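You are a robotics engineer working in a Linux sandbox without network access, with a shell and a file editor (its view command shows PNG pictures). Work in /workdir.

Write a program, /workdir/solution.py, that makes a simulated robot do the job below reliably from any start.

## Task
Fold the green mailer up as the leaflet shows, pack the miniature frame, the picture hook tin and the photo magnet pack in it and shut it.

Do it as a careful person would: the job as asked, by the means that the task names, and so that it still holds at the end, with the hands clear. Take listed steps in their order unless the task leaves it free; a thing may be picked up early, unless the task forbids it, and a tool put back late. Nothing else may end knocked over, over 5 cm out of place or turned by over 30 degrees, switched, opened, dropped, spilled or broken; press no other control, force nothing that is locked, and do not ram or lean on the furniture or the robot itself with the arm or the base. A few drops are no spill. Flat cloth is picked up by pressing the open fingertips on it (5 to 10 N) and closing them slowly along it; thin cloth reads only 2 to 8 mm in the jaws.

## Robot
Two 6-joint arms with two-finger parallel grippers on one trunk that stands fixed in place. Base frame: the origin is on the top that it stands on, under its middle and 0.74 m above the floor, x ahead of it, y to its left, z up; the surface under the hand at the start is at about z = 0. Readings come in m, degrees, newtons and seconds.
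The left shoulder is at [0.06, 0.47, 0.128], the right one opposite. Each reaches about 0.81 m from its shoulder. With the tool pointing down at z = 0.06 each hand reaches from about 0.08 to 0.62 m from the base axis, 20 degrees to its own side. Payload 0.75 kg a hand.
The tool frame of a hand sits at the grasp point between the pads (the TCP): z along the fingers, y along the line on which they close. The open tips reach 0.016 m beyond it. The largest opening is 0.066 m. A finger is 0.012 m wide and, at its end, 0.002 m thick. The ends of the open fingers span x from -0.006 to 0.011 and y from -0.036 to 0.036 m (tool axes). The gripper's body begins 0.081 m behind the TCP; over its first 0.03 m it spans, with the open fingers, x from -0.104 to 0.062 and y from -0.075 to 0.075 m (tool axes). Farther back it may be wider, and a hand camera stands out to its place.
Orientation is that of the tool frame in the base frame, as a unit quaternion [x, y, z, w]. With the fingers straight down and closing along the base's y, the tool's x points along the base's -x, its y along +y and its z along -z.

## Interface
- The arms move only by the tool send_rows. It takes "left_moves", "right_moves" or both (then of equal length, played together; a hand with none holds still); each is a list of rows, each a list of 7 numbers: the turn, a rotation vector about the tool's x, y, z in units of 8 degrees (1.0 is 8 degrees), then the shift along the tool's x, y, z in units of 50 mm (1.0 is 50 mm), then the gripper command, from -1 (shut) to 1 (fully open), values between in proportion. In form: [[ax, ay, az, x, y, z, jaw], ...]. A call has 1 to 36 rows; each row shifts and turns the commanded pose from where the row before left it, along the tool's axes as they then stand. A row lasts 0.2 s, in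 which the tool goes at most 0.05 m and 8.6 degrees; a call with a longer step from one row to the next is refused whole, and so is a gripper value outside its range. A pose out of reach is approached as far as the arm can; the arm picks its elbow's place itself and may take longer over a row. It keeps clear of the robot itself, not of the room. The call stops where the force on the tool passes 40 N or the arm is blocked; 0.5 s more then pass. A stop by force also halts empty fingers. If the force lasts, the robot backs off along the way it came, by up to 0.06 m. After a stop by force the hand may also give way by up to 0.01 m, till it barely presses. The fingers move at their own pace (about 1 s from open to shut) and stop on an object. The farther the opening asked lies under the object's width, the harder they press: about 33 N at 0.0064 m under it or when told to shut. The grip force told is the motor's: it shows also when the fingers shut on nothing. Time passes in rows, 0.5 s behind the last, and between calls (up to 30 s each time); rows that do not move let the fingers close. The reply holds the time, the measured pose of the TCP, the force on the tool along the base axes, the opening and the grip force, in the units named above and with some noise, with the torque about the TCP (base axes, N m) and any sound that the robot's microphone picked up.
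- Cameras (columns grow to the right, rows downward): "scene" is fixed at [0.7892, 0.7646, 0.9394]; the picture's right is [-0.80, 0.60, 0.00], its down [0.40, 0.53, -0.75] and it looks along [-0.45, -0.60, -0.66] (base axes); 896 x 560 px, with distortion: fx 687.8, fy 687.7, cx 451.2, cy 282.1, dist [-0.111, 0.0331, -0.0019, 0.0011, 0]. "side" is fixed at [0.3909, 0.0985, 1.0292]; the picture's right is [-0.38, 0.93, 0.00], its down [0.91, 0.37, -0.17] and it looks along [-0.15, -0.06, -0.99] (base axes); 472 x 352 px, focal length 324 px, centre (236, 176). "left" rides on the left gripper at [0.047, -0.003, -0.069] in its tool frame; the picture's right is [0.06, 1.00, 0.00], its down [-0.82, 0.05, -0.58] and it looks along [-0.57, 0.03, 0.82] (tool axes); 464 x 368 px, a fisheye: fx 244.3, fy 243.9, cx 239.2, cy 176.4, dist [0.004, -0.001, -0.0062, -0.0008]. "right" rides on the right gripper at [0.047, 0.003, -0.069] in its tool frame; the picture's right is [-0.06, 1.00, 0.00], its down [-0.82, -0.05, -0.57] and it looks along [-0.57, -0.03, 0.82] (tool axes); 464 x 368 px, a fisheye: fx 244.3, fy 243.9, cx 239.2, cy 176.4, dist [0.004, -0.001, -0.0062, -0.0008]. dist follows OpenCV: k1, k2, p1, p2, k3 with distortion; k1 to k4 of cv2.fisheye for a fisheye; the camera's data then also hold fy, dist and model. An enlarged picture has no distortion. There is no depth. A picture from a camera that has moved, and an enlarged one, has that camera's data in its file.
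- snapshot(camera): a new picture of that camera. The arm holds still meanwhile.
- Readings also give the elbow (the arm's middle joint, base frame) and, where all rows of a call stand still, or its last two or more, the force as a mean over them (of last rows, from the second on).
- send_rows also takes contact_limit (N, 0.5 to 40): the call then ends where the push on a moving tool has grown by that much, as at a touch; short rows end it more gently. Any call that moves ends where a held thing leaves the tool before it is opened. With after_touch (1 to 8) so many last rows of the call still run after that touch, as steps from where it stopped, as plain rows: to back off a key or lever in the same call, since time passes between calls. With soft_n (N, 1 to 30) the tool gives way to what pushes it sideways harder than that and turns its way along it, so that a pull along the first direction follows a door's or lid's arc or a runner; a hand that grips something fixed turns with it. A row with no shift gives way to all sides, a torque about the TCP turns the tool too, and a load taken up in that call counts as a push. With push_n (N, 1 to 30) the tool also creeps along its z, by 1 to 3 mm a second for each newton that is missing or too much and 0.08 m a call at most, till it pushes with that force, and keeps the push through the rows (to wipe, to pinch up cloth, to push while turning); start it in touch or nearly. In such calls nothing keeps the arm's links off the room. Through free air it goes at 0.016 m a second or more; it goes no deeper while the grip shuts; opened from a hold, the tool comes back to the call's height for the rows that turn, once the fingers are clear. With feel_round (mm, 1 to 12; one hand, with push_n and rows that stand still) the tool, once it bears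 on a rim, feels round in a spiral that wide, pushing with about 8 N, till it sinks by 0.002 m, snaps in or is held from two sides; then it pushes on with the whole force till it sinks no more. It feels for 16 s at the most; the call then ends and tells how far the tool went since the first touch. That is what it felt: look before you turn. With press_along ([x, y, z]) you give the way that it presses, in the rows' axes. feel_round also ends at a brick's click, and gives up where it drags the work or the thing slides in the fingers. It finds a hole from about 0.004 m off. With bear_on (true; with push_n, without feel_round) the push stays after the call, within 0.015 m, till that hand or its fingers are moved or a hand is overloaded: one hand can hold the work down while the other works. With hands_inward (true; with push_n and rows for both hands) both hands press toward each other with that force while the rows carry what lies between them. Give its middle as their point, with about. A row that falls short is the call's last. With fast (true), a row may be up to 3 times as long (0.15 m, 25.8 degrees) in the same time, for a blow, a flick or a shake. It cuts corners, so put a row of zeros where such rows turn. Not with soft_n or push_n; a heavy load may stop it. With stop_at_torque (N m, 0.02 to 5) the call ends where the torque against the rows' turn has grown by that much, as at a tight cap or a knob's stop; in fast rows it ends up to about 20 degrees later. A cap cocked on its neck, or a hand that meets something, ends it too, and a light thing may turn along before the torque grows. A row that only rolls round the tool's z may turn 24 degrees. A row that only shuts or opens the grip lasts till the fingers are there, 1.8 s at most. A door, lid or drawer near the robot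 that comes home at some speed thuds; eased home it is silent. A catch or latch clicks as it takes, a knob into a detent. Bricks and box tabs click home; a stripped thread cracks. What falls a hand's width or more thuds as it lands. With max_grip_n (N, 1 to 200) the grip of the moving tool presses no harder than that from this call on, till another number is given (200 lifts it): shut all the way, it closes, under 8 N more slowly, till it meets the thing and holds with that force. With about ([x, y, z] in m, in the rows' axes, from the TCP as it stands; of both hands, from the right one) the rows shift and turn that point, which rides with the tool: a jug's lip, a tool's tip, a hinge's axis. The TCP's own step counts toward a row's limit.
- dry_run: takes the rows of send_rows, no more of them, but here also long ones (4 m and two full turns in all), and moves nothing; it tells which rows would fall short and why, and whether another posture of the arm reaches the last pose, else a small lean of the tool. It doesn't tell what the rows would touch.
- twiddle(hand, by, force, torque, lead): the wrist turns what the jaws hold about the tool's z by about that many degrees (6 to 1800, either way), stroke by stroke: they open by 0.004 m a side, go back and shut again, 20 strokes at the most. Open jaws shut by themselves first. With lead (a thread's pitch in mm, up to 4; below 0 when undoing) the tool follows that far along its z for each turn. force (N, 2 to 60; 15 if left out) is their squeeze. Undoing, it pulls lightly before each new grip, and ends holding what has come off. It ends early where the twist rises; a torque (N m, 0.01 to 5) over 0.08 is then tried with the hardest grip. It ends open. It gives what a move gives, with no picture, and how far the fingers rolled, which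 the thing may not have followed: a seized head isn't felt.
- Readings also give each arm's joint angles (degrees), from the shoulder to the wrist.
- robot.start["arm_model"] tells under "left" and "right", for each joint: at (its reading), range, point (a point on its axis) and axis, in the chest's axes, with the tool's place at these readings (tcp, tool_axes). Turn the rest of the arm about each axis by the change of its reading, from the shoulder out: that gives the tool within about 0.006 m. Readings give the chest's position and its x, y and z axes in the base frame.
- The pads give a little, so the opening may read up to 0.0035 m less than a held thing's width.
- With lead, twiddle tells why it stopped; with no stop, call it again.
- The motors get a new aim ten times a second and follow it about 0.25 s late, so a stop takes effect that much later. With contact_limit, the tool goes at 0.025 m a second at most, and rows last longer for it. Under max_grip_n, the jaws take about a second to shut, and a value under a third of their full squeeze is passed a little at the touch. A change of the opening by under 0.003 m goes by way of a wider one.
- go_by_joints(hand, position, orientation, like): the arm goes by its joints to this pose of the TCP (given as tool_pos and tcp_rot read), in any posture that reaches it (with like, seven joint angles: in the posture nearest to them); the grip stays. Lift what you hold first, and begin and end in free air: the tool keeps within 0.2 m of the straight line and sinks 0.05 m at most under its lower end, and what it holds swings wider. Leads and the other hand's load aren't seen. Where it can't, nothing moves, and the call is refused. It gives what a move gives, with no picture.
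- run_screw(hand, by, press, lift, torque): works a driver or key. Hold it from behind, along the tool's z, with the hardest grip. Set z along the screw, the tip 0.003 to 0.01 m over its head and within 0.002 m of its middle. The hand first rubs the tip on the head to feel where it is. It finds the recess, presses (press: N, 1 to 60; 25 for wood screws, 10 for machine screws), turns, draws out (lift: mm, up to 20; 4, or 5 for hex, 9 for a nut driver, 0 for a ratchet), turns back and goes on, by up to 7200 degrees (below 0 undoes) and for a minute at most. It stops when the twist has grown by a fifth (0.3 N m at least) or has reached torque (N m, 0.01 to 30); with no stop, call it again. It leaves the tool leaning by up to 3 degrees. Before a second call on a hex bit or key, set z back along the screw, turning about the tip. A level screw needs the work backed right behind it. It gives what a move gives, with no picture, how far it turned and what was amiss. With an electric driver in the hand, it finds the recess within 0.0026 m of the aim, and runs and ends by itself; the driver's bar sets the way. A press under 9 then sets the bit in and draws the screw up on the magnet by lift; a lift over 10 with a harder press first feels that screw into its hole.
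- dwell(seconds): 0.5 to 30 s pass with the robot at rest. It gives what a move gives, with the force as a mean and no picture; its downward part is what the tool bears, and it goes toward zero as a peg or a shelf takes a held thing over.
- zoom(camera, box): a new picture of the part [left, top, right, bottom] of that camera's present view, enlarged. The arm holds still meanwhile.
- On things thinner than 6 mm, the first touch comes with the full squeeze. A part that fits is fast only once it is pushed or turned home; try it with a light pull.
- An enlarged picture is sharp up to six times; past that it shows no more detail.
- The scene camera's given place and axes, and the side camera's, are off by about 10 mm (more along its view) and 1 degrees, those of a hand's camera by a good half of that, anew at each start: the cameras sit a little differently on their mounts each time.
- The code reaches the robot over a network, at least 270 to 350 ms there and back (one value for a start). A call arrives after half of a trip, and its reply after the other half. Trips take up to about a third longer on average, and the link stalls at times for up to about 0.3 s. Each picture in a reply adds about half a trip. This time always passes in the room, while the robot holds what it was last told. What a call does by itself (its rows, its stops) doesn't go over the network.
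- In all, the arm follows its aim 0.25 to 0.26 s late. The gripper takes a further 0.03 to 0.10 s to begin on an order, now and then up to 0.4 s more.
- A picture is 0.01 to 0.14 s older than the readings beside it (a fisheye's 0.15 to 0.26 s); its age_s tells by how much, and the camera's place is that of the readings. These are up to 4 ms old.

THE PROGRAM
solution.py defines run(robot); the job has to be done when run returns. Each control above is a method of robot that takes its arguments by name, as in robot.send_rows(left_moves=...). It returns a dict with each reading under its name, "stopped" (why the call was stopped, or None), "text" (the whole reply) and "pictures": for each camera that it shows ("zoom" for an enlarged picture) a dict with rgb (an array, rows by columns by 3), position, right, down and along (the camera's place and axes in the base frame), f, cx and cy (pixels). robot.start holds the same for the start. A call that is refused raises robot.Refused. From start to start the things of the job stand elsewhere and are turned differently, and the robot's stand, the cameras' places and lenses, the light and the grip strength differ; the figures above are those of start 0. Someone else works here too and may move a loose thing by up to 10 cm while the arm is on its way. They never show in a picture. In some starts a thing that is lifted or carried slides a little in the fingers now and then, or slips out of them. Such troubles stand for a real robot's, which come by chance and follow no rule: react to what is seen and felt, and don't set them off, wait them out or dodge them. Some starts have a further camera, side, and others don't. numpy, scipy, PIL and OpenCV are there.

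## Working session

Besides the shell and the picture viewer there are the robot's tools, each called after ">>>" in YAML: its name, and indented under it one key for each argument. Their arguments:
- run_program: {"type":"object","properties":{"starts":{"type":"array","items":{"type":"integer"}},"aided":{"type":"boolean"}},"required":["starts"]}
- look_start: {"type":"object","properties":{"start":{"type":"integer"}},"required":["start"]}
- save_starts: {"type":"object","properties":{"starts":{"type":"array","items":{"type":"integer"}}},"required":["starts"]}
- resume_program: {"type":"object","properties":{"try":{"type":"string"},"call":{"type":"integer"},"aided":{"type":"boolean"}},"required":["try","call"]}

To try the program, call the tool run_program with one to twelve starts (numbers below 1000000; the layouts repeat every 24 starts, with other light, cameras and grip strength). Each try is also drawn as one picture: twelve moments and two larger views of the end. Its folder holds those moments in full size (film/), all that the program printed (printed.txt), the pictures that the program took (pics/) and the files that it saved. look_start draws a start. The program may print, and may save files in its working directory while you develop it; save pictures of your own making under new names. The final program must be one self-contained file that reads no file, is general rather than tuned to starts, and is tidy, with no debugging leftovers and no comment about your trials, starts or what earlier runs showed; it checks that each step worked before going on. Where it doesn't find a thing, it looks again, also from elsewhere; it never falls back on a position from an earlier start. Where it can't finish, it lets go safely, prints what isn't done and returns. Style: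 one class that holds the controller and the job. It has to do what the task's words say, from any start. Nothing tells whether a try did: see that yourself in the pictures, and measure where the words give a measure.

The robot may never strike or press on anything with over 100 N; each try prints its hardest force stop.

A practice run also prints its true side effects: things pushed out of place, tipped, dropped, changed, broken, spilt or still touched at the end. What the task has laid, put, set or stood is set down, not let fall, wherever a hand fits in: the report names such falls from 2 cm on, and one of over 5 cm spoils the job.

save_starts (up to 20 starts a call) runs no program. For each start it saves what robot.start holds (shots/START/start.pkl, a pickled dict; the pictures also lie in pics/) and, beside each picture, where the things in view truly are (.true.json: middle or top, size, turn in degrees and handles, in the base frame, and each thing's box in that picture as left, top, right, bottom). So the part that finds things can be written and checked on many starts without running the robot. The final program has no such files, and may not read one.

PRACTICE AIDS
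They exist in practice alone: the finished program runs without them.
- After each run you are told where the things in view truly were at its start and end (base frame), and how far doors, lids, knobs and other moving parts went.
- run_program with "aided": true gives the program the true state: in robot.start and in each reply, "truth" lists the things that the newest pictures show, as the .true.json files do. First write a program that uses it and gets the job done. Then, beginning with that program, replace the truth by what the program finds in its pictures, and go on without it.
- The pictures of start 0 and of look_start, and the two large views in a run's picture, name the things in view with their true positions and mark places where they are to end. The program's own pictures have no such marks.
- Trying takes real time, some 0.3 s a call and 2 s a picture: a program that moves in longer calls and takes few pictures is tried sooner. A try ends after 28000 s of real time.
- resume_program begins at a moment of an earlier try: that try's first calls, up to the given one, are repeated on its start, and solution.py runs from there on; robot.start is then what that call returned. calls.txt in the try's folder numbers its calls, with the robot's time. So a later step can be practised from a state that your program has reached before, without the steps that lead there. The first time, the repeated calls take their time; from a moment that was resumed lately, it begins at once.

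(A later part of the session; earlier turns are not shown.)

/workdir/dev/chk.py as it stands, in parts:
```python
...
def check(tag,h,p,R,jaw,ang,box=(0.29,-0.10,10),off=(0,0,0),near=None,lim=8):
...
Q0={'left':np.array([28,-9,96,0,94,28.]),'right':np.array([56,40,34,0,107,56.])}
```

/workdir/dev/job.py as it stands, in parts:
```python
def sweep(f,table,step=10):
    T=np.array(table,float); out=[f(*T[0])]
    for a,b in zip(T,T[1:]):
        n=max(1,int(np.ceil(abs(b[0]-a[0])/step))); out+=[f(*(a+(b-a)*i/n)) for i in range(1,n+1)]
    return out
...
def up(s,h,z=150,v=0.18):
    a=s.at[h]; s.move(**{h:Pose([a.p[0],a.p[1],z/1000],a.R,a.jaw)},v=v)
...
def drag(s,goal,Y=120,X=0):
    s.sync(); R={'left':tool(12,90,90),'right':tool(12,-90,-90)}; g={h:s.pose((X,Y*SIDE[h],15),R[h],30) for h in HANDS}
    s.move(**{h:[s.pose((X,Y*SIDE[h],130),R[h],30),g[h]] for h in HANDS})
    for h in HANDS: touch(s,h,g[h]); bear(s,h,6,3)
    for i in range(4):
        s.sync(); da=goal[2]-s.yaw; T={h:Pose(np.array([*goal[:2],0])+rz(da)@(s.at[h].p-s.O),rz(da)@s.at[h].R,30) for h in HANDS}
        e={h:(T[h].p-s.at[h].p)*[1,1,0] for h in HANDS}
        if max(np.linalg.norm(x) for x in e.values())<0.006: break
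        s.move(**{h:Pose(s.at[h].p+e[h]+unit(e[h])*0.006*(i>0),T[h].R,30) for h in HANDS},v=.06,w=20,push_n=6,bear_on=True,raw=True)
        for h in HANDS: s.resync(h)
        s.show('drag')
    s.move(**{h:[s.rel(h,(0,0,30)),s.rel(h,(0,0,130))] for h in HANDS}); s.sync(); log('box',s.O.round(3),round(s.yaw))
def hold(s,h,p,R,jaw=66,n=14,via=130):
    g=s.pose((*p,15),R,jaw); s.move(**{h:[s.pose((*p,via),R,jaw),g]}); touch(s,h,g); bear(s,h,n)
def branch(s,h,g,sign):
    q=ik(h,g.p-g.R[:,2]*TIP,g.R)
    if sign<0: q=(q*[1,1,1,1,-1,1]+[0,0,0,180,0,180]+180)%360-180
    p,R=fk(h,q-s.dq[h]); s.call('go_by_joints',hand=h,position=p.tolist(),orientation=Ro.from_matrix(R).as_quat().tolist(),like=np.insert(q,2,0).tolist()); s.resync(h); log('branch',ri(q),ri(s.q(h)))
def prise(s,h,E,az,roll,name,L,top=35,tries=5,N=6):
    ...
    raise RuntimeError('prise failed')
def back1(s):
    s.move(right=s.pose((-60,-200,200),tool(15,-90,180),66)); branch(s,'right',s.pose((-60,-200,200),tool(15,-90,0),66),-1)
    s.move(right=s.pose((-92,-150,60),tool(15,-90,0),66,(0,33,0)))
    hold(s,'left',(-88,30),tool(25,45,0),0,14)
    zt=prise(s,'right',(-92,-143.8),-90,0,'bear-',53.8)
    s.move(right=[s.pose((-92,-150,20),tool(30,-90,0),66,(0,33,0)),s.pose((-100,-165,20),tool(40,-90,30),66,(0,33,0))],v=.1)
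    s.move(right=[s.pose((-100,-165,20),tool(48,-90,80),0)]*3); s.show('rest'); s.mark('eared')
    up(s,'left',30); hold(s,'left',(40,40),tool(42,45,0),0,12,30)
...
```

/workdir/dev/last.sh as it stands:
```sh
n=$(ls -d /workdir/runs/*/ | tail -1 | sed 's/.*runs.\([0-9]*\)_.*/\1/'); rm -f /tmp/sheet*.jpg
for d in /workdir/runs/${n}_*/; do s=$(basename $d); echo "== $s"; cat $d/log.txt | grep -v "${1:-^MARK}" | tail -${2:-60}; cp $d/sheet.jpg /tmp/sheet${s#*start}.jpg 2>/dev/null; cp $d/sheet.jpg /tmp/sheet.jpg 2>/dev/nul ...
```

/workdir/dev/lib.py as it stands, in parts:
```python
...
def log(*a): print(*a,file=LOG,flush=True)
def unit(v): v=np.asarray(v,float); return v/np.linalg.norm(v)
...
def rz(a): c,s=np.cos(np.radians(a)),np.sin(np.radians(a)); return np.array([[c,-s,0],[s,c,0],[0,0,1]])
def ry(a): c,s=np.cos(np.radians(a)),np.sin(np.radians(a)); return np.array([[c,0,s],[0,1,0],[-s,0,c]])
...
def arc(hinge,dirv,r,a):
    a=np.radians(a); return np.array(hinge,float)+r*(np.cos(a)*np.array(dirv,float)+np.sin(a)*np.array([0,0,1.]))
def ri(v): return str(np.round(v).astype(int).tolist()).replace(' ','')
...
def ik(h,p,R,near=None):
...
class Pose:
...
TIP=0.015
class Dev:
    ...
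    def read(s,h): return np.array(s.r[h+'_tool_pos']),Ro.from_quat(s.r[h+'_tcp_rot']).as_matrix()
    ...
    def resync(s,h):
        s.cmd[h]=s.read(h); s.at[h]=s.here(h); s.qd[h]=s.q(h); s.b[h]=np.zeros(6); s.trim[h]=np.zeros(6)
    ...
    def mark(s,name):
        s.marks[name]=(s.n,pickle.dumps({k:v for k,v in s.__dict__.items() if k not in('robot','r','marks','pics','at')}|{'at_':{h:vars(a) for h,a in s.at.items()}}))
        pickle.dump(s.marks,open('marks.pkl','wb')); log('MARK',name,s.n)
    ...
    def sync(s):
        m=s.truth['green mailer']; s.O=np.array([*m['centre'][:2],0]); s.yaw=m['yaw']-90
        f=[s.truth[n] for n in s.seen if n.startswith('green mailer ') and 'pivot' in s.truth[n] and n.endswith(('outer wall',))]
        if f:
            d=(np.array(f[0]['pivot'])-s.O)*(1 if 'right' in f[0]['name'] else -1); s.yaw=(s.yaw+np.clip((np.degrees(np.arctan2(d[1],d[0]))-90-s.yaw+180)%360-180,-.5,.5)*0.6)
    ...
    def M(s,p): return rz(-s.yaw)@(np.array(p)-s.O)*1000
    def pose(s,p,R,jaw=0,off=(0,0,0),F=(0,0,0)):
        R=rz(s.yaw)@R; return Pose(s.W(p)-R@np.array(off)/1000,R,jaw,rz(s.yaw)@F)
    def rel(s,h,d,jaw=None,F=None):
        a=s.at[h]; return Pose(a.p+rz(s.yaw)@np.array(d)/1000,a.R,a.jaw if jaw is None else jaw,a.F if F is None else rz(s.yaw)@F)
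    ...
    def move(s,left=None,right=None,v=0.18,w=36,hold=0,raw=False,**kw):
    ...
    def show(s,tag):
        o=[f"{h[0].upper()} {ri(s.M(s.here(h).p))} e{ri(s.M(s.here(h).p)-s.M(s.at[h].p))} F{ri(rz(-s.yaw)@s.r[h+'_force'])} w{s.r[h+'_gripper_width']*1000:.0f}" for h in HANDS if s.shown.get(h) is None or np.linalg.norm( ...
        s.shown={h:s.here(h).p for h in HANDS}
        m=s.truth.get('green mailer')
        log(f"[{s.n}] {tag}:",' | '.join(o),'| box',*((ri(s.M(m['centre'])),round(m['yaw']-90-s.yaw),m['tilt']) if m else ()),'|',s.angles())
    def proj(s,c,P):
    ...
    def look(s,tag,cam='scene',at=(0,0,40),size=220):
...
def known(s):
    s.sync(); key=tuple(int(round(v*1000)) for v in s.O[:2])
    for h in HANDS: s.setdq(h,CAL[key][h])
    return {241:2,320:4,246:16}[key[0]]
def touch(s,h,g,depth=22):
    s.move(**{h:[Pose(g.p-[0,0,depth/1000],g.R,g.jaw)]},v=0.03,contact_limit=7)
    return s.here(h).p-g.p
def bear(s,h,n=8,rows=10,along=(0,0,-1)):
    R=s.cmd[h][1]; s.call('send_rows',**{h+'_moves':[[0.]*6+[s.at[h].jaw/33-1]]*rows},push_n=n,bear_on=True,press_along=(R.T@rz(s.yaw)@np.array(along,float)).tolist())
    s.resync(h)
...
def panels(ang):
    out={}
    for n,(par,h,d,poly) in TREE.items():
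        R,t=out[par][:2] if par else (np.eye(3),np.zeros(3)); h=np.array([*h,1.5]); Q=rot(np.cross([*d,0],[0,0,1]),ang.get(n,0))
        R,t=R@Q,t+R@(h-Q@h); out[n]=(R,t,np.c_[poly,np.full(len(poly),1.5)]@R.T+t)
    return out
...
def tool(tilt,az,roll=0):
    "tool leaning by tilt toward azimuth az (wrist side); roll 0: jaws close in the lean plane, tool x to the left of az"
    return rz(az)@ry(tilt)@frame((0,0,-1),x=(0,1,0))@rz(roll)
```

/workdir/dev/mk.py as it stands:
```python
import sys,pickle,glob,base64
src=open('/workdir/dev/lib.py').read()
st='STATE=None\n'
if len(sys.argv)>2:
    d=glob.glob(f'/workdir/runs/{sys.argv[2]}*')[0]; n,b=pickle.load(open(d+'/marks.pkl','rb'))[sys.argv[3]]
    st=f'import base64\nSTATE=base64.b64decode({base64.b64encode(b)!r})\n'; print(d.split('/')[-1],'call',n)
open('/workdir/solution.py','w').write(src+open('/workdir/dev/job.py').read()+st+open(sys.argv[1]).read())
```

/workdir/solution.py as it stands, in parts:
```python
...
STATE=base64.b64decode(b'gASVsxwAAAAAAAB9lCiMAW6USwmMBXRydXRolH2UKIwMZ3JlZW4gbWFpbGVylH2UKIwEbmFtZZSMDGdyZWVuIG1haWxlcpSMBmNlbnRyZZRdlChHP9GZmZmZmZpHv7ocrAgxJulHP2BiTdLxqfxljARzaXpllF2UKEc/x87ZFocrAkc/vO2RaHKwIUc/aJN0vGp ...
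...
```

```bash
cd /workdir; python3 - <<'E'
s=open('dev/job.py').read()
a=s.index("    s.move(right=[s.pose((-92,-150,20)"); 
s=s[:a]+'''    s.move(right=[s.pose((-92,-150,28),tool(30,-90,0),66,(0,33,0)),s.pose((-100,-152,12),tool(56,-90,0),66,(0,33,0))],v=.1); s.show('rest'); s.mark('eared')
def back2(s):
    up(s,'left',30); hold(s,'left',(32,30),tool(42,45,0),0,18,30); s.sync()
    g=s.pose((-102,-150,8),tool(56,-90,0),66,(0,33,0)); s.move(right=g); zt=8+touch(s,'right',g)[2]*1000; log('zt',zt)
    P=lambda Y,z,t=56: s.pose((-106,Y,zt+z),tool(t,-90,0),66,(0,33,0))
    s.move(right=[P(-135,2),P(-105,1.5),P(-97,1.5),P(-92,7),P(-80,14)],v=.04,raw=True); s.show('under'); s.look('under',at=(-90,-90,30),size=130)
    f=lambda th,r,Y,t,ps: s.pose(arc((-56.5,Y,1.5),(-1,0,0),r,th)+arc((0,0,0),(-1,0,0),2,th-90),ry(ps)@tool(t,-90,0),66,(0,33,0))
    T=[(22,55,-76,63,10),(45,58,-72,70,32),(70,58,-72,72,55),(95,58,-72,70,75),(122,58,-72,64,85)]
    for i,j in((0,1),(1,4)):
        s.move(right=sweep(f,T[i:j+1]),v=.08); s.show(f'{T[j][0]}'); s.look(f'{T[j][0]}',at=(-30,-20,60),size=220)
    s.move(right=sweep(f,T[:1:-1]+[(60,58,-75,72,50),(60,58,-175,72,50)]),v=.15); s.show('out'); s.mark('forked')
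def back3(s):
    up(s,'left',40); s.move(left=s.pose((20,165,60),tool(25,60,0),0)); hold(s,'left',(0,165),tool(25,60,0),0,12,30); s.sync()
    f=lambda th,r,Y,t,az,ro: s.pose(arc((-56.5,Y,1.5),(-1,0,0),r,th)+arc((0,0,0),(-1,0,0),4,th-90),tool(t,az,ro),0)
    s.move(right=[f(48,62,-175,72,-100,90)]*3+[f(48,62,-150,72,-104,95),f(50,60,-74,73,-108,100)],v=.1); s.show('behind')
    T=[(65,58,-74,76,-110,100),(85,58,-72,76,-110,100),(105,58,-70,64,-120,90),(125,58,-65,48,-120,60),(145,58,-60,40,-120,45),(168,58,-60,32,-120,30)]
    for i,j in((0,3),(3,5)):
        s.move(right=sweep(f,T[i:j+1]),v=.08,hold=1); s.show(f'{T[j][0]}'); s.look(f'{T[j][0]}',at=(-30,-20,60),size=220)
    s.move(right=sweep(f,T[::-1])+[f(65,58,-175,70,-100,100)],v=.15); s.show('out'); s.look('rest',at=(-50,0,90),size=220)
'''
open('dev/job.py','w').write(s)
E
cat > dev/e11.py <<'E'
def run(robot):
    s=Dev(robot,STATE)
    back1(s); back2(s); back3(s); s.mark('back')
E
python3 dev/mk.py dev/e11.py 025 placed
```

```text
025_start2 call 9
```

>>> resume_program:
  try: "025_start2"
  call: 9
  aided: true

```text
start 2: the program ran to its end; ended at 99 s after 41 calls; force stops 0; side effects: gift mailer right side is still touched; gift mailer right roll is still touched; picture: runs/029_start2/film.png
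truly, at the start (base frame, m): green mailer middle [0.241, -0.077, 0.002], turned 94.0 degrees; miniature frame middle [0.311, 0.467, 0.013], turned -179.0 degrees; green mailer inside top [0.237, -0.077, 0.003], turned 94.0 degrees; picture hook tin middle [0.312, 0.382, 0.013], turned -179.0 degrees; photo magnet pack middle [0.313, 0.297, 0.013], turned -179.0 degrees; green mailer left inner wall middle [0.257, -0.282, 0.002], turned to 0.0 degrees (shut 90.0, open 0.0); gift tray middle [0.312, 0.382, 0.006], turned -179.0 degrees; green mailer left wall top middle [0.254, -0.244, 0.002], turned to 0.0 degrees (shut 90.0, open 0.0); green mailer left front ear middle [0.34, -0.185, 0.002], turned to -0.0 degrees (shut 90.0, open 0.0); green mailer left outer wall middle [0.251, -0.206, 0.002], turned to -0.0 degrees (shut 90.0, open 0.0); green mailer left back ear middle [0.159, -0.199, 0.002], turned to 0.0 degrees (shut 90.0, open 0.0)
truly, at the end (base frame, m): green mailer middle [0.277, -0.125, 0.002], turned 110.0 degrees; miniature frame middle [0.311, 0.467, 0.013], turned -179.0 degrees; green mailer inside top [0.273, -0.126, 0.003], turned 110.0 degrees; picture hook tin middle [0.312, 0.382, 0.013], turned -179.0 degrees; photo magnet pack middle [0.313, 0.297, 0.013], turned -179.0 degrees; green mailer right wall top middle [0.219, 0.033, 0.001], turned to 0.1 degrees (shut 90.0, open 0.0); green mailer right inner wall middle [0.206, 0.069, 0.002], turned to 0.0 degrees (shut 90.0, open 0.0); green mailer right outer wall middle [0.232, -0.003, 0.002], turned to -0.0 degrees (shut 90.0, open 0.0); green mailer left back ear middle [0.228, -0.255, 0.021], turned to 51.3 degrees (shut 90.0, open 0.0); green mailer right back ear middle [0.152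, -0.048, 0.002], turned to 0.1 degrees (shut 90.0, open 0.0); green mailer left inner wall middle [0.348, -0.318, 0.002], turned to -0.1 degrees (shut 90.0, open 0.0); green mailer left wall top middle [0.335, -0.282, 0.002], turned to 0.2 degrees (shut 90.0, open 0.0); green mailer right front ear middle [0.322, 0.015, 0.002], turned to 0.1 degrees (shut 90.0, open 0.0); green mailer left outer wall middle [0.321, -0.246, 0.002], turned to 0.1 degrees (shut 90.0, open 0.0); green mailer left lid wing middle [0.143, -0.289, 0.002], turned to 0.3 degrees (shut 90.0, open 0.0); green mailer right lid wing middle [0.069, -0.086, 0.002], turned to 0.1 degrees (shut 90.0, open 0.0)
truly, parts that move: green mailer left inner wall turns from 90 (shut) to 0 (open) degrees: 0 at the start, -0.1 to 0 on the way, -0.1 at the end; green mailer left wall top turns from 90 (shut) to 0 (open) degrees: 0 at the start, 0 to 0.2 on the way, 0.2 at the end; green mailer left front ear turns from 90 (shut) to 0 (open) degrees: -0 at the start, -0 to 0.1 on the way, 0 at the end; green mailer left outer wall turns from 90 (shut) to 0 (open) degrees: -0 at the start, -0 to 0.2 on the way, 0.1 at the end; green mailer left back ear turns from 90 (shut) to 0 (open) degrees: 0 at the start, 0 to 114.3 on the way, 51.3 at the end; green mailer right back ear turns from 90 (shut) to 0 (open) degrees: 0 at the start, 0 to 0.1 on the way, 0.1 at the end; green mailer right outer wall turns from 90 (shut) to 0 (open) degrees: 0 at the start, -0.1 to 0.1 on the way, -0 at the end; green mailer right wall top turns from 90 (shut) to 0 (open) degrees: 0.2 at the start, 0 to 0.3 on the way, 0.1 at the end
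```

```bash
cd /workdir; bash dev/last.sh
```

```text
== 029_start2
branch [23,-14,109,-165,-86,-3] [23,-14,110,-165,-85,-3]
[19] prise 1.7: L [-92,27,8] e[-1,0,0] F[1,5,15] w0 | R [-99,-91,40] e[-7,9,-1] F[1,1,-6] w66 | box [-1,1,2] 0 0 | bear-=4
[24] prise 2.0: R [-96,-94,44] e[-4,8,-1] F[2,-1,-6] w66 | box [0,1,2] 0 0 | bear-=46
[25] rest: R [-99,-132,42] e[1,2,3] F[1,0,2] w66 | box [0,1,2] 0 0 | bear-=19
zt 3.730259014111323
[32] under: L [36,31,8] e[-1,0,0] F[0,11,20] w0 | R [-104,-68,40] e[2,-7,-5] F[2,-10,-7] w66 | box [-2,1,2] -2 0 | back=6 bear-=88
[34] 45: R [-79,-60,70] e[3,0,3] F[-5,0,3] w66 | box [-3,1,2] -3 0 | bear-=114
[36] 122: R [4,-57,60] e[2,0,6] F[-9,-1,8] w66 | box [-3,1,2] -3 0 | bear-=62
[38] out: R [-60,-164,74] e[3,1,3] F[-6,2,3] w66 | box [-4,1,2] -4 0 | bear-=48
[44] behind: L [-7,169,6] e[0,0,0] F[0,5,12] w0 | R [-94,-76,47] e[4,-2,2] F[3,-2,-4] w0 | box [0,1,2] 0 0 | bear-=112
[45] 125: R [-25,-66,54] e[2,-1,2] F[1,-1,-6] w0 | box [0,1,2] 0 0 | bear-=63
[47] 168: R [0,-61,19] e[1,-1,1] F[-6,-2,1] w0 | box [0,1,2] 0 0 | bear-=63
[49] out: R [-81,-175,54] e[4,0,2] F[-4,3,3] w0 | box [0,0,2] 0 0 | bear-=51
```

View /tmp/sheet.jpg

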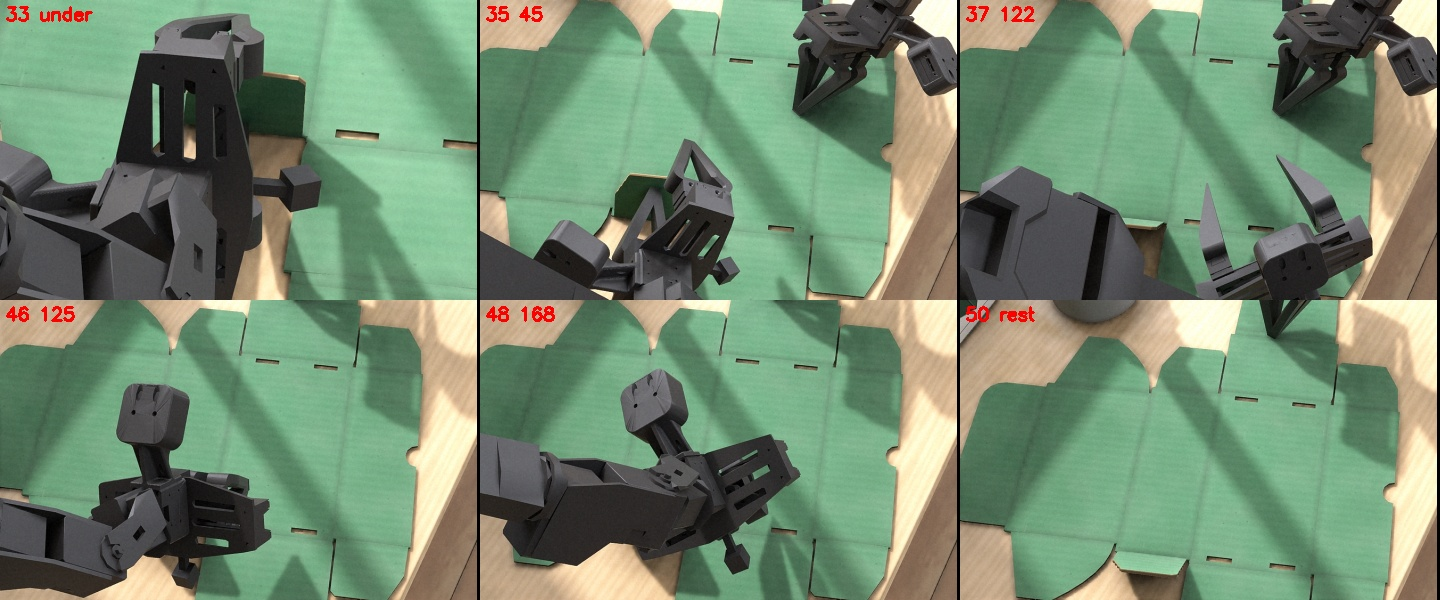

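```bash
cd /workdir; python3 - <<'E'
s=open('dev/job.py').read()
a=s.index("    P=lambda Y,z,t=56"); b=s.index("    T=[(22,55,-76")
s=s[:a]+'''    P=lambda Y,z,t=58: s.pose((-111,Y,zt+z),tool(t,-90,0),66,(0,33,0))
    s.move(right=[P(-135,2),P(-115,1),P(-102,0.5)],v=.04,raw=True); s.show('under')
    f=lambda th,r,Y,t,ps,n=-2: s.pose(arc((-56.5,Y,1.5),(-1,0,0),r,th)+arc((0,0,0),(-1,0,0),n,th+90),ry(ps)@tool(t,-90,0),66,(0,33,0))
    s.move(right=sweep(f,[(3,54,-101,59,0,5),(20,54,-99,66,10,6)]),v=.06); s.show('20')
    s.move(right=sweep(f,[(20,54,-99,66,10,6),(55,54,-99,74,42,6)]),v=.08); s.show('55'); s.look('55',at=(-90,-90,30),size=130)
    s.move(right=sweep(f,[(55,54,-99,74,42,6),(25,54,-100,68,14,0),(13,55,-100,63,6,-2),(13,55,-76,63,6,-2)]),v=.08); s.show('in')
'''+s[b:]
open('dev/job.py','w').write(s)
s=open('dev/lib.py').read()
s=s.replace("(ri(s.M(m['centre'])),round(m['yaw']-90-s.yaw),m['tilt'])","(ri(np.array(m['centre'])*1000),round(m['yaw']-90),m['tilt'] or '')")
open('dev/lib.py','w').write(s)
E
cat > dev/e11.py <<'E'
def run(robot):
    s=Dev(robot,STATE)
    back2(s); back3(s); s.mark('back')
E
python3 dev/mk.py dev/e11.py 029 eared
```

```text
029_start2 call 25
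```

>>> resume_program:
  try: "029_start2"
  call: 25
  aided: true

```text
start 2: the program ran to its end; ended at 106 s after 28 calls; force stops 0; side effects: gift mailer right roll is still touched; picture: runs/030_start2/film.png
truly, at the start (base frame, m): green mailer middle [0.241, -0.077, 0.002], turned 94.0 degrees; miniature frame middle [0.311, 0.467, 0.013], turned -179.0 degrees; green mailer inside top [0.237, -0.077, 0.003], turned 94.0 degrees; picture hook tin middle [0.312, 0.382, 0.013], turned -179.0 degrees; photo magnet pack middle [0.313, 0.297, 0.013], turned -179.0 degrees; green mailer left inner wall middle [0.257, -0.282, 0.002], turned to 0.0 degrees (shut 90.0, open 0.0); gift tray middle [0.312, 0.382, 0.006], turned -179.0 degrees; green mailer left wall top middle [0.254, -0.244, 0.002], turned to 0.0 degrees (shut 90.0, open 0.0); green mailer left front ear middle [0.34, -0.185, 0.002], turned to -0.0 degrees (shut 90.0, open 0.0); green mailer left outer wall middle [0.251, -0.206, 0.002], turned to -0.0 degrees (shut 90.0, open 0.0); green mailer left back ear middle [0.159, -0.199, 0.002], turned to 0.0 degrees (shut 90.0, open 0.0)
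truly, at the end (base frame, m): green mailer middle [0.271, -0.13, 0.002], turned 109.0 degrees; miniature frame middle [0.311, 0.467, 0.013], turned -179.0 degrees; green mailer inside top [0.267, -0.132, 0.003], turned 109.0 degrees; picture hook tin middle [0.312, 0.382, 0.013], turned -179.0 degrees; photo magnet pack middle [0.313, 0.297, 0.013], turned -179.0 degrees; green mailer right wall top middle [0.217, 0.029, 0.001], turned to -0.2 degrees (shut 90.0, open 0.0); green mailer right inner wall middle [0.205, 0.065, 0.002], turned to 0.3 degrees (shut 90.0, open 0.0); green mailer right outer wall middle [0.23, -0.008, 0.002], turned to -0.0 degrees (shut 90.0, open 0.0); green mailer left inner wall middle [0.337, -0.326, 0.002], turned to -0.1 degrees (shut 90.0, open 0.0); green mailer left wall top middle [0.324, -0.289, 0.002], turned to 0.1 degrees (shut 90.0, open 0.0); green mailer left back ear middle [0.218, -0.256, 0.024], turned to 61.1 degrees (shut 90.0, open 0.0); green mailer right back ear middle [0.148, -0.05, 0.002], turned to 0.1 degrees (shut 90.0, open 0.0); green mailer left outer wall middle [0.312, -0.253, 0.002], turned to 0.0 degrees (shut 90.0, open 0.0); green mailer right front ear middle [0.32, 0.008, 0.002], turned to 0.1 degrees (shut 90.0, open 0.0); green mailer left lid wing middle [0.133, -0.291, 0.002], turned to 0.2 degrees (shut 90.0, open 0.0); green mailer left front ear middle [0.393, -0.211, 0.002], turned to 0.2 degrees (shut 90.0, open 0.0)
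truly, parts that move: green mailer left inner wall turns from 90 (shut) to 0 (open) degrees: 0 at the start, -0.1 to 0 on the way, -0.1 at the end; green mailer left wall top turns from 90 (shut) to 0 (open) degrees: 0 at the start, 0 to 0.2 on the way, 0.1 at the end; green mailer left front ear turns from 90 (shut) to 0 (open) degrees: -0 at the start, -0 to 0.2 on the way, 0.2 at the end; green mailer left outer wall turns from 90 (shut) to 0 (open) degrees: -0 at the start, -0 to 0.6 on the way, 0 at the end; green mailer left back ear turns from 90 (shut) to 0 (open) degrees: 0 at the start, 0 to 155.3 on the way, 61.1 at the end; green mailer right back ear turns from 90 (shut) to 0 (open) degrees: 0 at the start, 0 to 0.1 on the way, 0.1 at the end; green mailer right outer wall turns from 90 (shut) to 0 (open) degrees: 0 at the start, -0.1 to 0.5 on the way, -0 at the end; green mailer right wall top turns from 90 (shut) to 0 (open) degrees: 0.2 at the start, -0.2 to 0.2 on the way, -0.2 at the end
```

```bash
cd /workdir; bash dev/last.sh
```

```text
== 030_start2
zt 3.84784261546859
[32] under: L [36,31,8] e[0,0,0] F[-2,10,19] w0 | R [-108,-85,33] e[3,0,0] F[5,-2,-5] w66 | box [277,-114,2] 24  | bear-=25
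[33] 20: R [-99,-86,54] e[1,-1,-2] F[-7,0,-2] w66 | box [278,-114,3] 24 1 | back=11 front=2 bear-=50
[34] 55: R [-59,-89,74] e[2,0,1] F[-6,0,3] w66 | box [277,-114,2] 24  | back=2 front=1 bear-=84
[36] in: R [-104,-63,42] e[4,-2,1] F[6,-4,-4] w66 | box [277,-114,2] 23  | front=1 bear-=155
[37] 45: R [-80,-60,69] e[2,1,1] F[-5,0,2] w66 | box [277,-115,2] 23  | front=1 bear-=123
[39] 122: R [2,-57,60] e[0,1,6] F[-10,-1,10] w66 | box [277,-115,2] 23  | front=1 bear-=79
[41] out: R [-62,-164,74] e[2,1,3] F[-5,2,3] w66 | box [274,-116,2] 21  | front=1 bear-=61
[47] behind: L [-3,169,6] e[0,0,0] F[0,1,15] w0 | R [-93,-76,49] e[5,-2,4] F[2,-1,0] w0 | box [278,-127,2] 21  | bear-=112
[48] 125: R [-25,-66,53] e[1,-1,1] F[1,-1,-5] w0 | box [278,-127,2] 21  | bear-=79
[50] 168: R [1,-61,19] e[1,-1,1] F[-6,-2,1] w0 | box [278,-127,2] 21  | front=1 bear-=79
[52] out: R [-80,-175,57] e[4,0,5] F[-3,3,3] w0 | box [271,-130,2] 19  | bear-=61
```

```bash
cd /workdir
python3 - <<'E'
s=open('dev/job.py').read()
a=s.index("def back1")
s=s[:a]+'''def wingpose(s,th,ph,om,jaw=0,X=-185,d=24,oy=0,sk=0):
    R,t,_=panels({'back':th,'lid':ph,'wing-':om})['wing-']
    return s.pose(R@[X,-82-d,1.5]+t,R@rz(sk)@tool(90,-90,0),jaw,(0,oy,0))
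def back1(s):
    s.move(right=s.pose((-110,-200,200),tool(15,-90,180),66)); branch(s,'right',s.pose((-110,-200,200),tool(15,-90,0),66),-1)
    s.move(right=s.pose((-190,-150,60),tool(15,-90,0),66,(0,33,0)))
    hold(s,'left',(-112,20),tool(28,35,0),0,18)
    zt=prise(s,'right',(-190,-145.5),-90,0,'wing-',63.5,top=30)
    P=lambda Y,z,t: s.pose((-186,Y,z+zt),tool(t,-90,0),66,(0,33,0))
    s.move(right=[P(-153,25,30),P(-153,6,52)],v=.1); s.show('rest'); s.mark('winged')
def back2(s):
    s.sync(); P=lambda Y,z,t: s.pose((-186,Y,z),tool(t,-90,0),66,(0,33,0))
    s.move(right=[P(-150,6,52),P(-115,6,52)],v=.06); s.show('in')
    s.move(right=[wingpose(s,0,0,38,j,d=26,oy=-j/2) for j in(60,50,40,30,20,10,0,0)],v=.1,hold=3); s.show('pinch'); s.look('pinch',at=(-170,-90,30),size=130)
    up(s,'left',30); hold(s,'left',(38,30),tool(35,35,0),0,16,30); s.show('held'); s.sync()
    f=lambda *a: wingpose(s,*a,d=26)
    T=[(0,0,38),(20,0,28),(45,-10,10),(70,-22,0),(90,-35,0),(115,-50,0),(140,-65,0),(170,-90,0)]
    for i in range(1,len(T)):
        r=s.move(right=sweep(f,T[i-1:i+1]),v=.1); s.show(f'{T[i]}')
        if i in(2,4,6,7): s.look(f'{T[i]}',at=(-30,-20,60),size=220)
        if r['stopped']: break
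    s.move(right=sweep(f,T[i:3:-1]+[(90,-20,0)]),v=.1); s.move(right=[wingpose(s,90,-20,0,66,d=26)]*5+[wingpose(s,90,-20,0,66,d=90)],v=.1); s.show('free'); s.look('free',at=(-30,-20,60),size=220)
'''
open('dev/job.py','w').write(s)
E
sed -i 's/for j in(60,50/for j in(60,50/; s/oy=-j\/2/oy=j\/2/' dev/job.py
cat > dev/e11.py <<'E'
def run(robot):
    s=Dev(robot); known(s)
    drag(s,(0.27,-0.07,40)); s.mark('placed')
    back1(s); back2(s); s.mark('back')
E
python3 dev/mk.py dev/e11.py
cat > /tmp/c1.py <<'E'
exec(open('/workdir/dev/chk.py').read())
B=(0.27,-0.07,40); q=np.array([23,-14,109,-165,-86,-3.])
q=check('prise','right',(-190,-150,2),tool(15,-90,0),66,{},B,off=(0,33,0),near=q,lim=0)
for th,ph,om in[(0,0,38),(20,0,28),(45,-10,10),(70,-22,0),(90,-35,0),(115,-50,0),(140,-65,0),(170,-90,0)]:
    A={'back':th,'lid':ph,'wing-':om}; R,t,_=panels(A)['wing-']; q=check(th,'right',R@[-185,-108,1.5]+t,R@tool(90,-90,0),0,A,B,near=q,lim=4)
check('h','left',(-112,20,3),tool(28,35,0),0,{},B,near=Q0['left']); check('h','left',(38,30,3),tool(35,35,0),0,A,B,near=Q0['left'])
E
python3 /tmp/c1.py
```

```text
prise r0.23 [39,-8,144,-159,-46,-15]
0 r0.25 [17,10,142,-128,-67,-61] fing-wing-:-0
20 r0.31 [16,16,131,-132,-85,-40] fing-wing-:-0
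45 r0.32 [13,24,127,-123,-98,-30] fing-wing-:-0
70 r0.33 [13,26,124,-114,-103,-15] LIMIT fing-wing-:-0
90 r0.36 [15,27,118,-111,-104,-3] LIMIT fing-wing-:-0
115 r0.40 [18,32,109,-108,-104,12] LIMIT fing-wing-:-0
140 r0.43 [19,38,101,-106,-103,24] LIMIT fing-wing-:-0
170 r0.45 [20,45,95,-105,-103,29] LIMIT fing-wing-:-0
h r0.52 [75,41,72,20,43,48]
h r0.45 [56,31,94,44,38,10]
```

```bash
cd /workdir; sed -i 's/oy=0,sk=0/oy=0,sk=-16/' dev/job.py; python3 dev/mk.py dev/e11.py
```

```text
(no output)
```

>>> run_program:
  starts: [2]
  aided: true

```text
start 2: the program ran to its end; ended at 91 s after 52 calls; force stops 0; side effects: gift mailer is still touched; picture: runs/031_start2/film.png
truly, at the start (base frame, m): green mailer middle [0.241, -0.077, 0.002], turned 94.0 degrees; miniature frame middle [0.311, 0.467, 0.013], turned -179.0 degrees; green mailer inside top [0.237, -0.077, 0.003], turned 94.0 degrees; picture hook tin middle [0.312, 0.382, 0.013], turned -179.0 degrees; photo magnet pack middle [0.313, 0.297, 0.013], turned -179.0 degrees; green mailer left inner wall middle [0.257, -0.282, 0.002], turned to 0.0 degrees (shut 90.0, open 0.0); gift tray middle [0.312, 0.382, 0.006], turned -179.0 degrees; green mailer left wall top middle [0.254, -0.244, 0.002], turned to 0.0 degrees (shut 90.0, open 0.0); green mailer left front ear middle [0.34, -0.185, 0.002], turned to -0.0 degrees (shut 90.0, open 0.0); green mailer left outer wall middle [0.251, -0.206, 0.002], turned to -0.0 degrees (shut 90.0, open 0.0); green mailer left back ear middle [0.159, -0.199, 0.002], turned to 0.0 degrees (shut 90.0, open 0.0)
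truly, at the end (base frame, m): green mailer middle [0.26, -0.074, 0.002], turned 111.0 degrees; miniature frame middle [0.311, 0.467, 0.013], turned -179.0 degrees; green mailer inside top [0.256, -0.076, 0.003], turned 111.0 degrees; picture hook tin middle [0.312, 0.382, 0.013], turned -179.0 degrees; photo magnet pack middle [0.313, 0.297, 0.013], turned -179.0 degrees; green mailer front wall middle [0.345, -0.042, 0.002], turned to 0.9 degrees (shut 90.0, open 0.0); green mailer left lid wing middle [0.198, -0.212, 0.114], turned to 17.4 degrees (shut 90.0, open 0.0); green mailer right front ear middle [0.303, 0.066, 0.002], turned to 0.4 degrees (shut 90.0, open 0.0); green mailer back wall middle [0.2, -0.097, 0.036], turned to 77.4 degrees (shut 90.0, open 0.0); green mailer right outer wall middle [0.214, 0.046, 0.002], turned to 0.1 degrees (shut 90.0, open 0.0); green mailer left back ear middle [0.23, -0.206, 0.032], turned to -26.2 degrees (shut 90.0, open 0.0); green mailer left wall top middle [0.319, -0.231, 0.002], turned to 0.2 degrees (shut 90.0, open 0.0); green mailer left front ear middle [0.385, -0.15, 0.002], turned to 0.2 degrees (shut 90.0, open 0.0); green mailer right back ear middle [0.15, 0.004, 0.032], turned to -26.1 degrees (shut 90.0, open 0.0); green mailer left inner wall middle [0.333, -0.267, 0.002], turned to -0.0 degrees (shut 90.0, open 0.0); green mailer right wall top middle [0.2, 0.083, 0.002], turned to -0.0 degrees (shut 90.0, open 0.0)
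truly, parts that move: green mailer left inner wall turns from 90 (shut) to 0 (open) degrees: 0 at the start, 0 to 0 on the way, -0 at the end; green mailer left wall top turns from 90 (shut) to 0 (open) degrees: 0 at the start, 0 to 0.3 on the way, 0.2 at the end; green mailer left front ear turns from 90 (shut) to 0 (open) degrees: -0 at the start, -0 to 0.2 on the way, 0.2 at the end; green mailer left outer wall turns from 90 (shut) to 0 (open) degrees: -0 at the start, -0 to 0.1 on the way, 0 at the end; green mailer left back ear turns from 90 (shut) to 0 (open) degrees: 0 at the start, -39 to 0.1 on the way, -26.2 at the end; green mailer right outer wall turns from 90 (shut) to 0 (open) degrees: -0 at the start, -0 to 0.5 on the way, 0.1 at the end; green mailer right wall top turns from 90 (shut) to 0 (open) degrees: 0 at the start, -0.1 to 0.2 on the way, -0 at the end; green mailer right inner wall turns from 90 (shut) to 0 (open) degrees: 0 at the start, 0 to 0 on the way, -0 at the end
```

```bash
cd /workdir; bash dev/last.sh
```

```text
== 031_start2
[6] drag: L [-27,104,8] e[0,0,0] F[2,7,7] w30 | R [89,-85,4] e[0,0,0] F[-9,-4,7] w30 | box [251,-79,2] 22  | 
[7] drag: L [-25,102,9] e[0,0,0] F[3,8,7] w30 | R [110,-78,4] e[0,0,0] F[-13,-4,6] w31 | box [261,-79,2] 36  | 
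[8] drag: R [107,-84,5] e[0,0,0] F[-12,-1,3] w30 | box [262,-78,2] 37  | 
[9] drag: L [-5,112,9] e[0,0,0] F[-5,-9,5] w29 | R [128,-70,7] e[0,0,0] F[-12,-2,0] w30 | box [262,-75,2] 37  | 
box [ 0.262 -0.074  0.   ] 37
branch [25,-12,107,-165,-88,-13] [25,-11,107,-165,-88,-13]
[20] prise 1.7: L [-107,23,8] e[-2,1,0] F[3,7,20] w0 | R [-194,-94,41] e[-4,10,-1] F[1,0,-5] w66 | box [262,-85,2] 36  | 
[25] prise 2.1: R [-194,-95,46] e[-4,10,0] F[0,1,-5] w66 | box [261,-87,2] 35  | wing-=2
[30] prise 1.9: R [-191,-99,45] e[-1,5,-1] F[0,-3,-6] w66 | box [261,-89,2] 34  | wing-=35
[31] rest: R [-181,-131,37] e[5,1,3] F[-4,3,1] w66 | box [261,-89,2] 34  | wing-=12
[32] in: R [-182,-97,34] e[4,-2,2] F[5,-4,-4] w66 | box [261,-89,2] 34  | wing-=20
  TEXT right hand out of reach, approached as far as the arm can: row 1 (row 1: the arm would meet the robot's body; short by 0.004 m and 5.0 degrees)
[33] pinch:  | box [261,-89,2] 34  | wing-=23
[38] held: L [43,23,8] e[0,0,0] F[2,10,19] w0 | box [263,-93,2] 32  | back=1 wing-=21
  TEXT right hand out of reach, approached as far as the arm can: row 1 (row 1: the arm would meet the robot's body; short by 0.005 m and 7.0 degrees)
[39] (20, 0, 28):  | box [261,-93,2] 31  | back=7 wing-=38
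[40] (45, -10, 10): L [45,28,9] e[2,0,1] F[1,9,18] w0 | R [-170,-93,67] e[-18,15,-21] F[-12,-5,1] w2 | box [261,-92,4] 29 2 | back=22 front=2 wing-=27
[42] (70, -22, 0): L [51,28,8] e[8,-1,0] F[3,5,16] w0 | R [-147,-82,93] e[-28,26,-17] F[-14,-5,2] w2 | box [264,-87,2] 24  | back=47 front=1 wing-=23 lid=-9
[43] (90, -35, 0): L [58,27,8] e[16,-2,0] F[5,7,16] w0 | R [-123,-73,107] e[-33,35,-12] F[-17,-11,8] w2 | box [270,-78,2] 22  | back=59 front=1 wing-=27 lid=-12
[45] (115, -50, 0): L [62,26,8] e[19,-2,0] F[5,8,16] w0 | R [-76,-74,119] e[-25,34,1] F[-14,-17,16] w2 | box [273,-72,2] 20  | back=92 front=1 wing-=26 lid=-40
[46] (140, -65, 0): L [56,27,8] e[13,-1,0] F[3,10,17] w0 | R [-41,-69,106] e[-24,39,3] F[-13,-13,7] w2 | box [263,-68,2] 13  | back=130 wing-=34 lid=-67
[48] (170, -90, 0): R [-15,-73,88] e[-18,35,18] F[-21,-20,22] w3 | box [264,-64,2] 13  | back=149 bear-=-28 wing-=36 lid=-75 bear+=-28
[51] free: L [47,26,8] e[5,-3,0] F[1,6,17] w0 | R [-88,-126,130] e[-12,46,4] F[-6,2,0] w66 | box [260,-74,2] 21  | back=77 bear-=-26 wing-=17 bear+=-26
```

View /tmp/sheet.jpg

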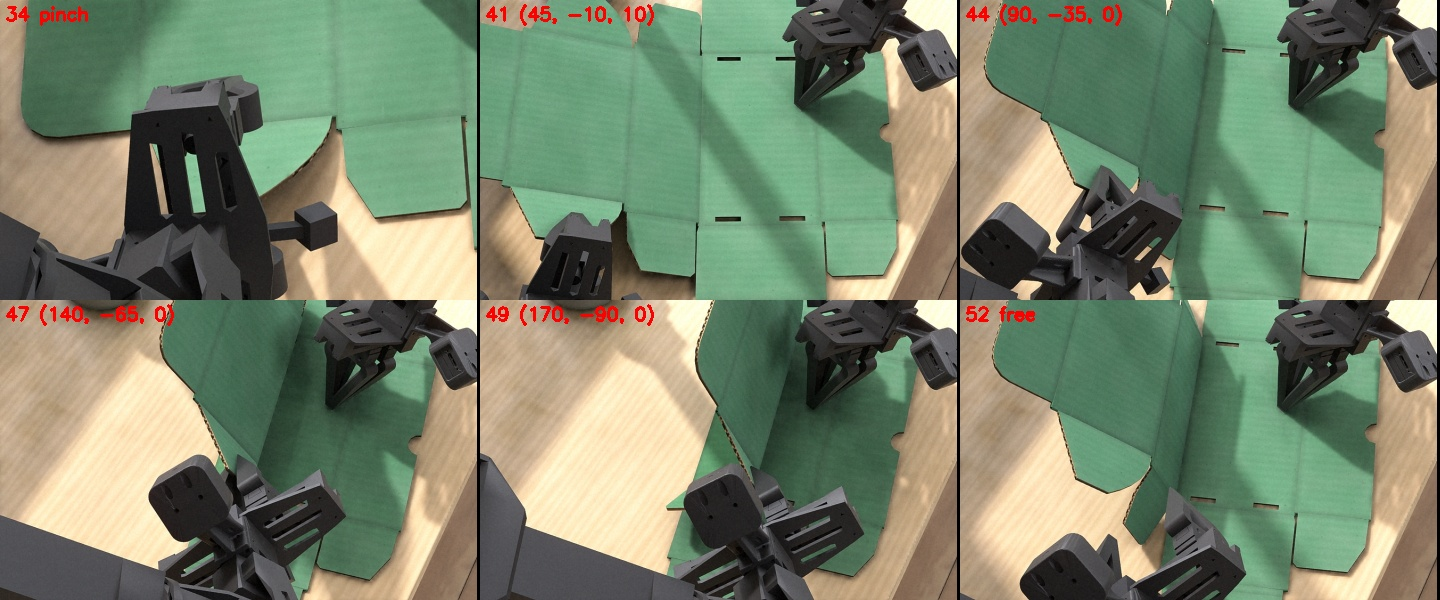

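```bash
cd /workdir
cat > /tmp/c1.py <<'E'
exec(open('/workdir/dev/chk.py').read())
for B in((0.25,-0.055,47),(0.25,-0.04,58)):
 for sk,oe in((-10,-12),(-20,-12),(-30,-12)):
  q=np.array([23,-14,109,-165,-86,-3.]); o=[]
  for th,ph,om in[(0,0,38),(20,0,28),(45,-10,8),(70,-22,oe),(115,-50,oe),(170,-90,oe)]:
    A={'back':th,'lid':ph,'wing-':om}; R,t,_=panels(A)['wing-']; p=R@[-185,-108,1.5]+t; Rw=rz(B[2])@R@rz(sk)@tool(90,-90,0); pw=rz(B[2])@p/1000+[*B[:2],0]
    q=ik('right',pw-Rw[:,2]*TIP,Rw,q); o.append('%.2f/%d/%d'%(np.hypot(*(pw-Rw[:,2]*.215-[.06,-.47,0])[:2]),q[3],q[4]))
  print(B,sk,*o)
B=(0.25,-0.055,47)
check('h','left',(-112,20,3),tool(22,30,0),0,{},B,near=Q0['left']); check('h','left',(38,30,3),tool(25,20,0),0,A,B,near=Q0['left'])
q=Q0['left']
for th,r,t,j in((0,75,15,66),(30,58,25,66),(90,56,25,40),(145,56,28,30),(168,56,30,30)):
    p=arc((56.5,45,1.5),(1,0,0),r,th)+arc((0,0,0),(1,0,0),2,th-90)
    q=check(f'{th}','left',p,tool(t,0,0),j,{'back':86,'lid':-40,'front':th},B,off=(0,j/2,0),near=q)
for p in((20,-40,3),(-25,-30,3),(0,-160,3)):
  for ro in(0,180): check('h','right',p,tool(25,-70,ro),0,{'back':86,'lid':-40},B,near=Q0['right'])
E
python3 /tmp/c1.py
```

```text
(0.25, -0.055, 47) -10 0.25/-123/-64 0.30/-129/-81 0.32/-121/-94 0.30/-106/-98 0.36/-102/-94 0.42/-103/-90
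(0.25, -0.055, 47) -20 0.21/-113/-61 0.26/-124/-74 0.29/-117/-86 0.28/-104/-89 0.35/-104/-85 0.41/-107/-82
(0.25, -0.055, 47) -30 0.18/-100/-59 0.23/-117/-67 0.26/-113/-78 0.25/-102/-80 0.33/-107/-76 0.40/-113/-74
(0.25, -0.04, 58) -10 0.32/-132/-72 0.37/-136/-89 0.39/-126/-102 0.38/-111/-104 0.43/-107/-101 0.48/-107/-97
(0.25, -0.04, 58) -20 0.28/-123/-68 0.34/-131/-81 0.36/-123/-93 0.35/-110/-95 0.42/-110/-92 0.47/-112/-90
(0.25, -0.04, 58) -30 0.25/-113/-64 0.30/-125/-74 0.33/-120/-85 0.33/-109/-86 0.40/-113/-83 0.46/-118/-82
h r0.53 [77,43,68,12,50,58]
h r0.46 [60,30,92,28,46,19] rail-lid:5
0 r0.46 [55,29,89,17,59,4]
30 r0.46 [54,27,89,28,62,-2] fing-front:3
90 r0.47 [58,27,84,27,65,4]
145 r0.48 [62,31,84,31,60,4]
168 r0.48 [62,33,85,34,57,1]
h r0.48 [49,35,84,25,72,152]
h r0.48 [49,35,84,25,72,-28]
h r0.44 [51,28,97,26,66,151] block-lid:4 block-wing-:-1
h r0.44 [51,28,97,26,66,-29] stub-back:5 stub-lid:-0 stub-bear-:7 stub-wing-:-1
h r0.48 [35,33,86,22,75,139]
h r0.48 [35,33,86,22,75,-41]
```

```bash
cd /workdir; python3 - <<'E'
s=open('dev/lib.py').read()
s=s.replace("            if r['stopped']:\n","            if r['stopped'] or 'out of reach' in r['text']:\n                r['stopped']=r['stopped'] or 'short'\n")
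open('dev/lib.py','w').write(s)
s=open('dev/job.py').read()
s=s.replace("""g]}); touch(s,h,g); bear(s,h,n)""","""g]}); touch(s,h,g)
    a=s.at[h]; s.move(**{h:Pose(a.p,a.R,a.jaw,(0,0,-n*0.7))},raw=True); bear(s,h,n,6)""")
s=s.replace("Pose(s.at[h].p+e[h]+unit(e[h])*0.006*(i>0),T[h].R,30)","Pose(s.at[h].p+e[h],T[h].R,30,e[h]/max(0.02,np.linalg.norm(e[h]))*2.5)").replace("push_n=6,bear_on","push_n=4,bear_on").replace("bear(s,h,6,3)","bear(s,h,4,3)")
s=s.replace("sk=-16","sk=-14").replace("(-112,20),tool(28,35,0),0,18","(-112,20),tool(22,30,0),0,18").replace("(38,30),tool(35,35,0),0,16","(42,30),tool(28,20,0),0,12")
s=s.replace("T=[(0,0,38),(20,0,28),(45,-10,10),(70,-22,0),(90,-35,0),(115,-50,0),(140,-65,0),(170,-90,0)]","T=[(0,0,38),(20,0,28),(45,-10,8),(70,-25,-12),(90,-40,-12),(115,-58,-12),(145,-80,-12),(170,-100,-12)]")
s=s.replace("if i in(2,4,6,7)","if i in(7,)").replace("T[i:3:-1]+[(90,-20,0)]","T[i:3:-1]").replace("wingpose(s,90,-20,0,","wingpose(s,90,-40,-12,")
s+='''def front(s):
    s.sync(); s.move(right=s.pose((-30,-230,170),tool(45,-90,0),66),left=[s.rel('left',(0,0,25)),s.pose((120,40,100),tool(15,0,0),66)])
    branch(s,'right',s.pose((30,-200,170),tool(20,-90,-90),0),1)
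    s.move(left=s.pose((133,25,40),tool(15,0,0),66,(0,33,0)))
    hold(s,'right',(5,-45),tool(20,-90,-90),0,16)
    zt=prise(s,'left',(127.5,25),0,0,'front',71,top=30)
    f=lambda th,r,t,j,n=-2: s.pose(arc((56.5,25,1.5),(1,0,0),r,th)+arc((0,0,0),(1,0,0),n,th+90)+[0,0,zt-1],tool(t,0,0),j,(0,j/2,0))
    s.move(left=[f(25,80,25,66),f(6,80,28,66),f(6,58,30,66),f(28,58,28,66)],v=.1); s.show('under')
    up(s,'right',30); hold(s,'right',(0,-160),tool(15,-90,-90),0,12,30); s.show('held'); s.sync()
    T=[(28,58,28,66),(60,57,25,50),(90,56,25,40),(120,56,25,34),(145,56,28,30),(170,56,30,30)]
    for i,j in((0,2),(2,5)):
        s.move(left=sweep(f,T[i:j+1]),v=.1,hold=1); s.show(f'{T[j]}'); s.look(f'{T[j]}',at=(20,0,40),size=200)
    s.move(left=sweep(f,T[:1:-1]+[(80,56,25,50),(80,100,25,50)]),v=.15); s.show('free'); s.look('free',at=(0,0,40),size=200)
'''
open('dev/job.py','w').write(s)
E
cat > dev/e11.py <<'E'
def run(robot):
    s=Dev(robot); known(s)
    drag(s,(0.25,-0.055,47)); s.mark('placed')
    back1(s); back2(s); s.mark('back'); front(s); s.mark('front')
E
python3 dev/mk.py dev/e11.py
```

```text
(no output)
```

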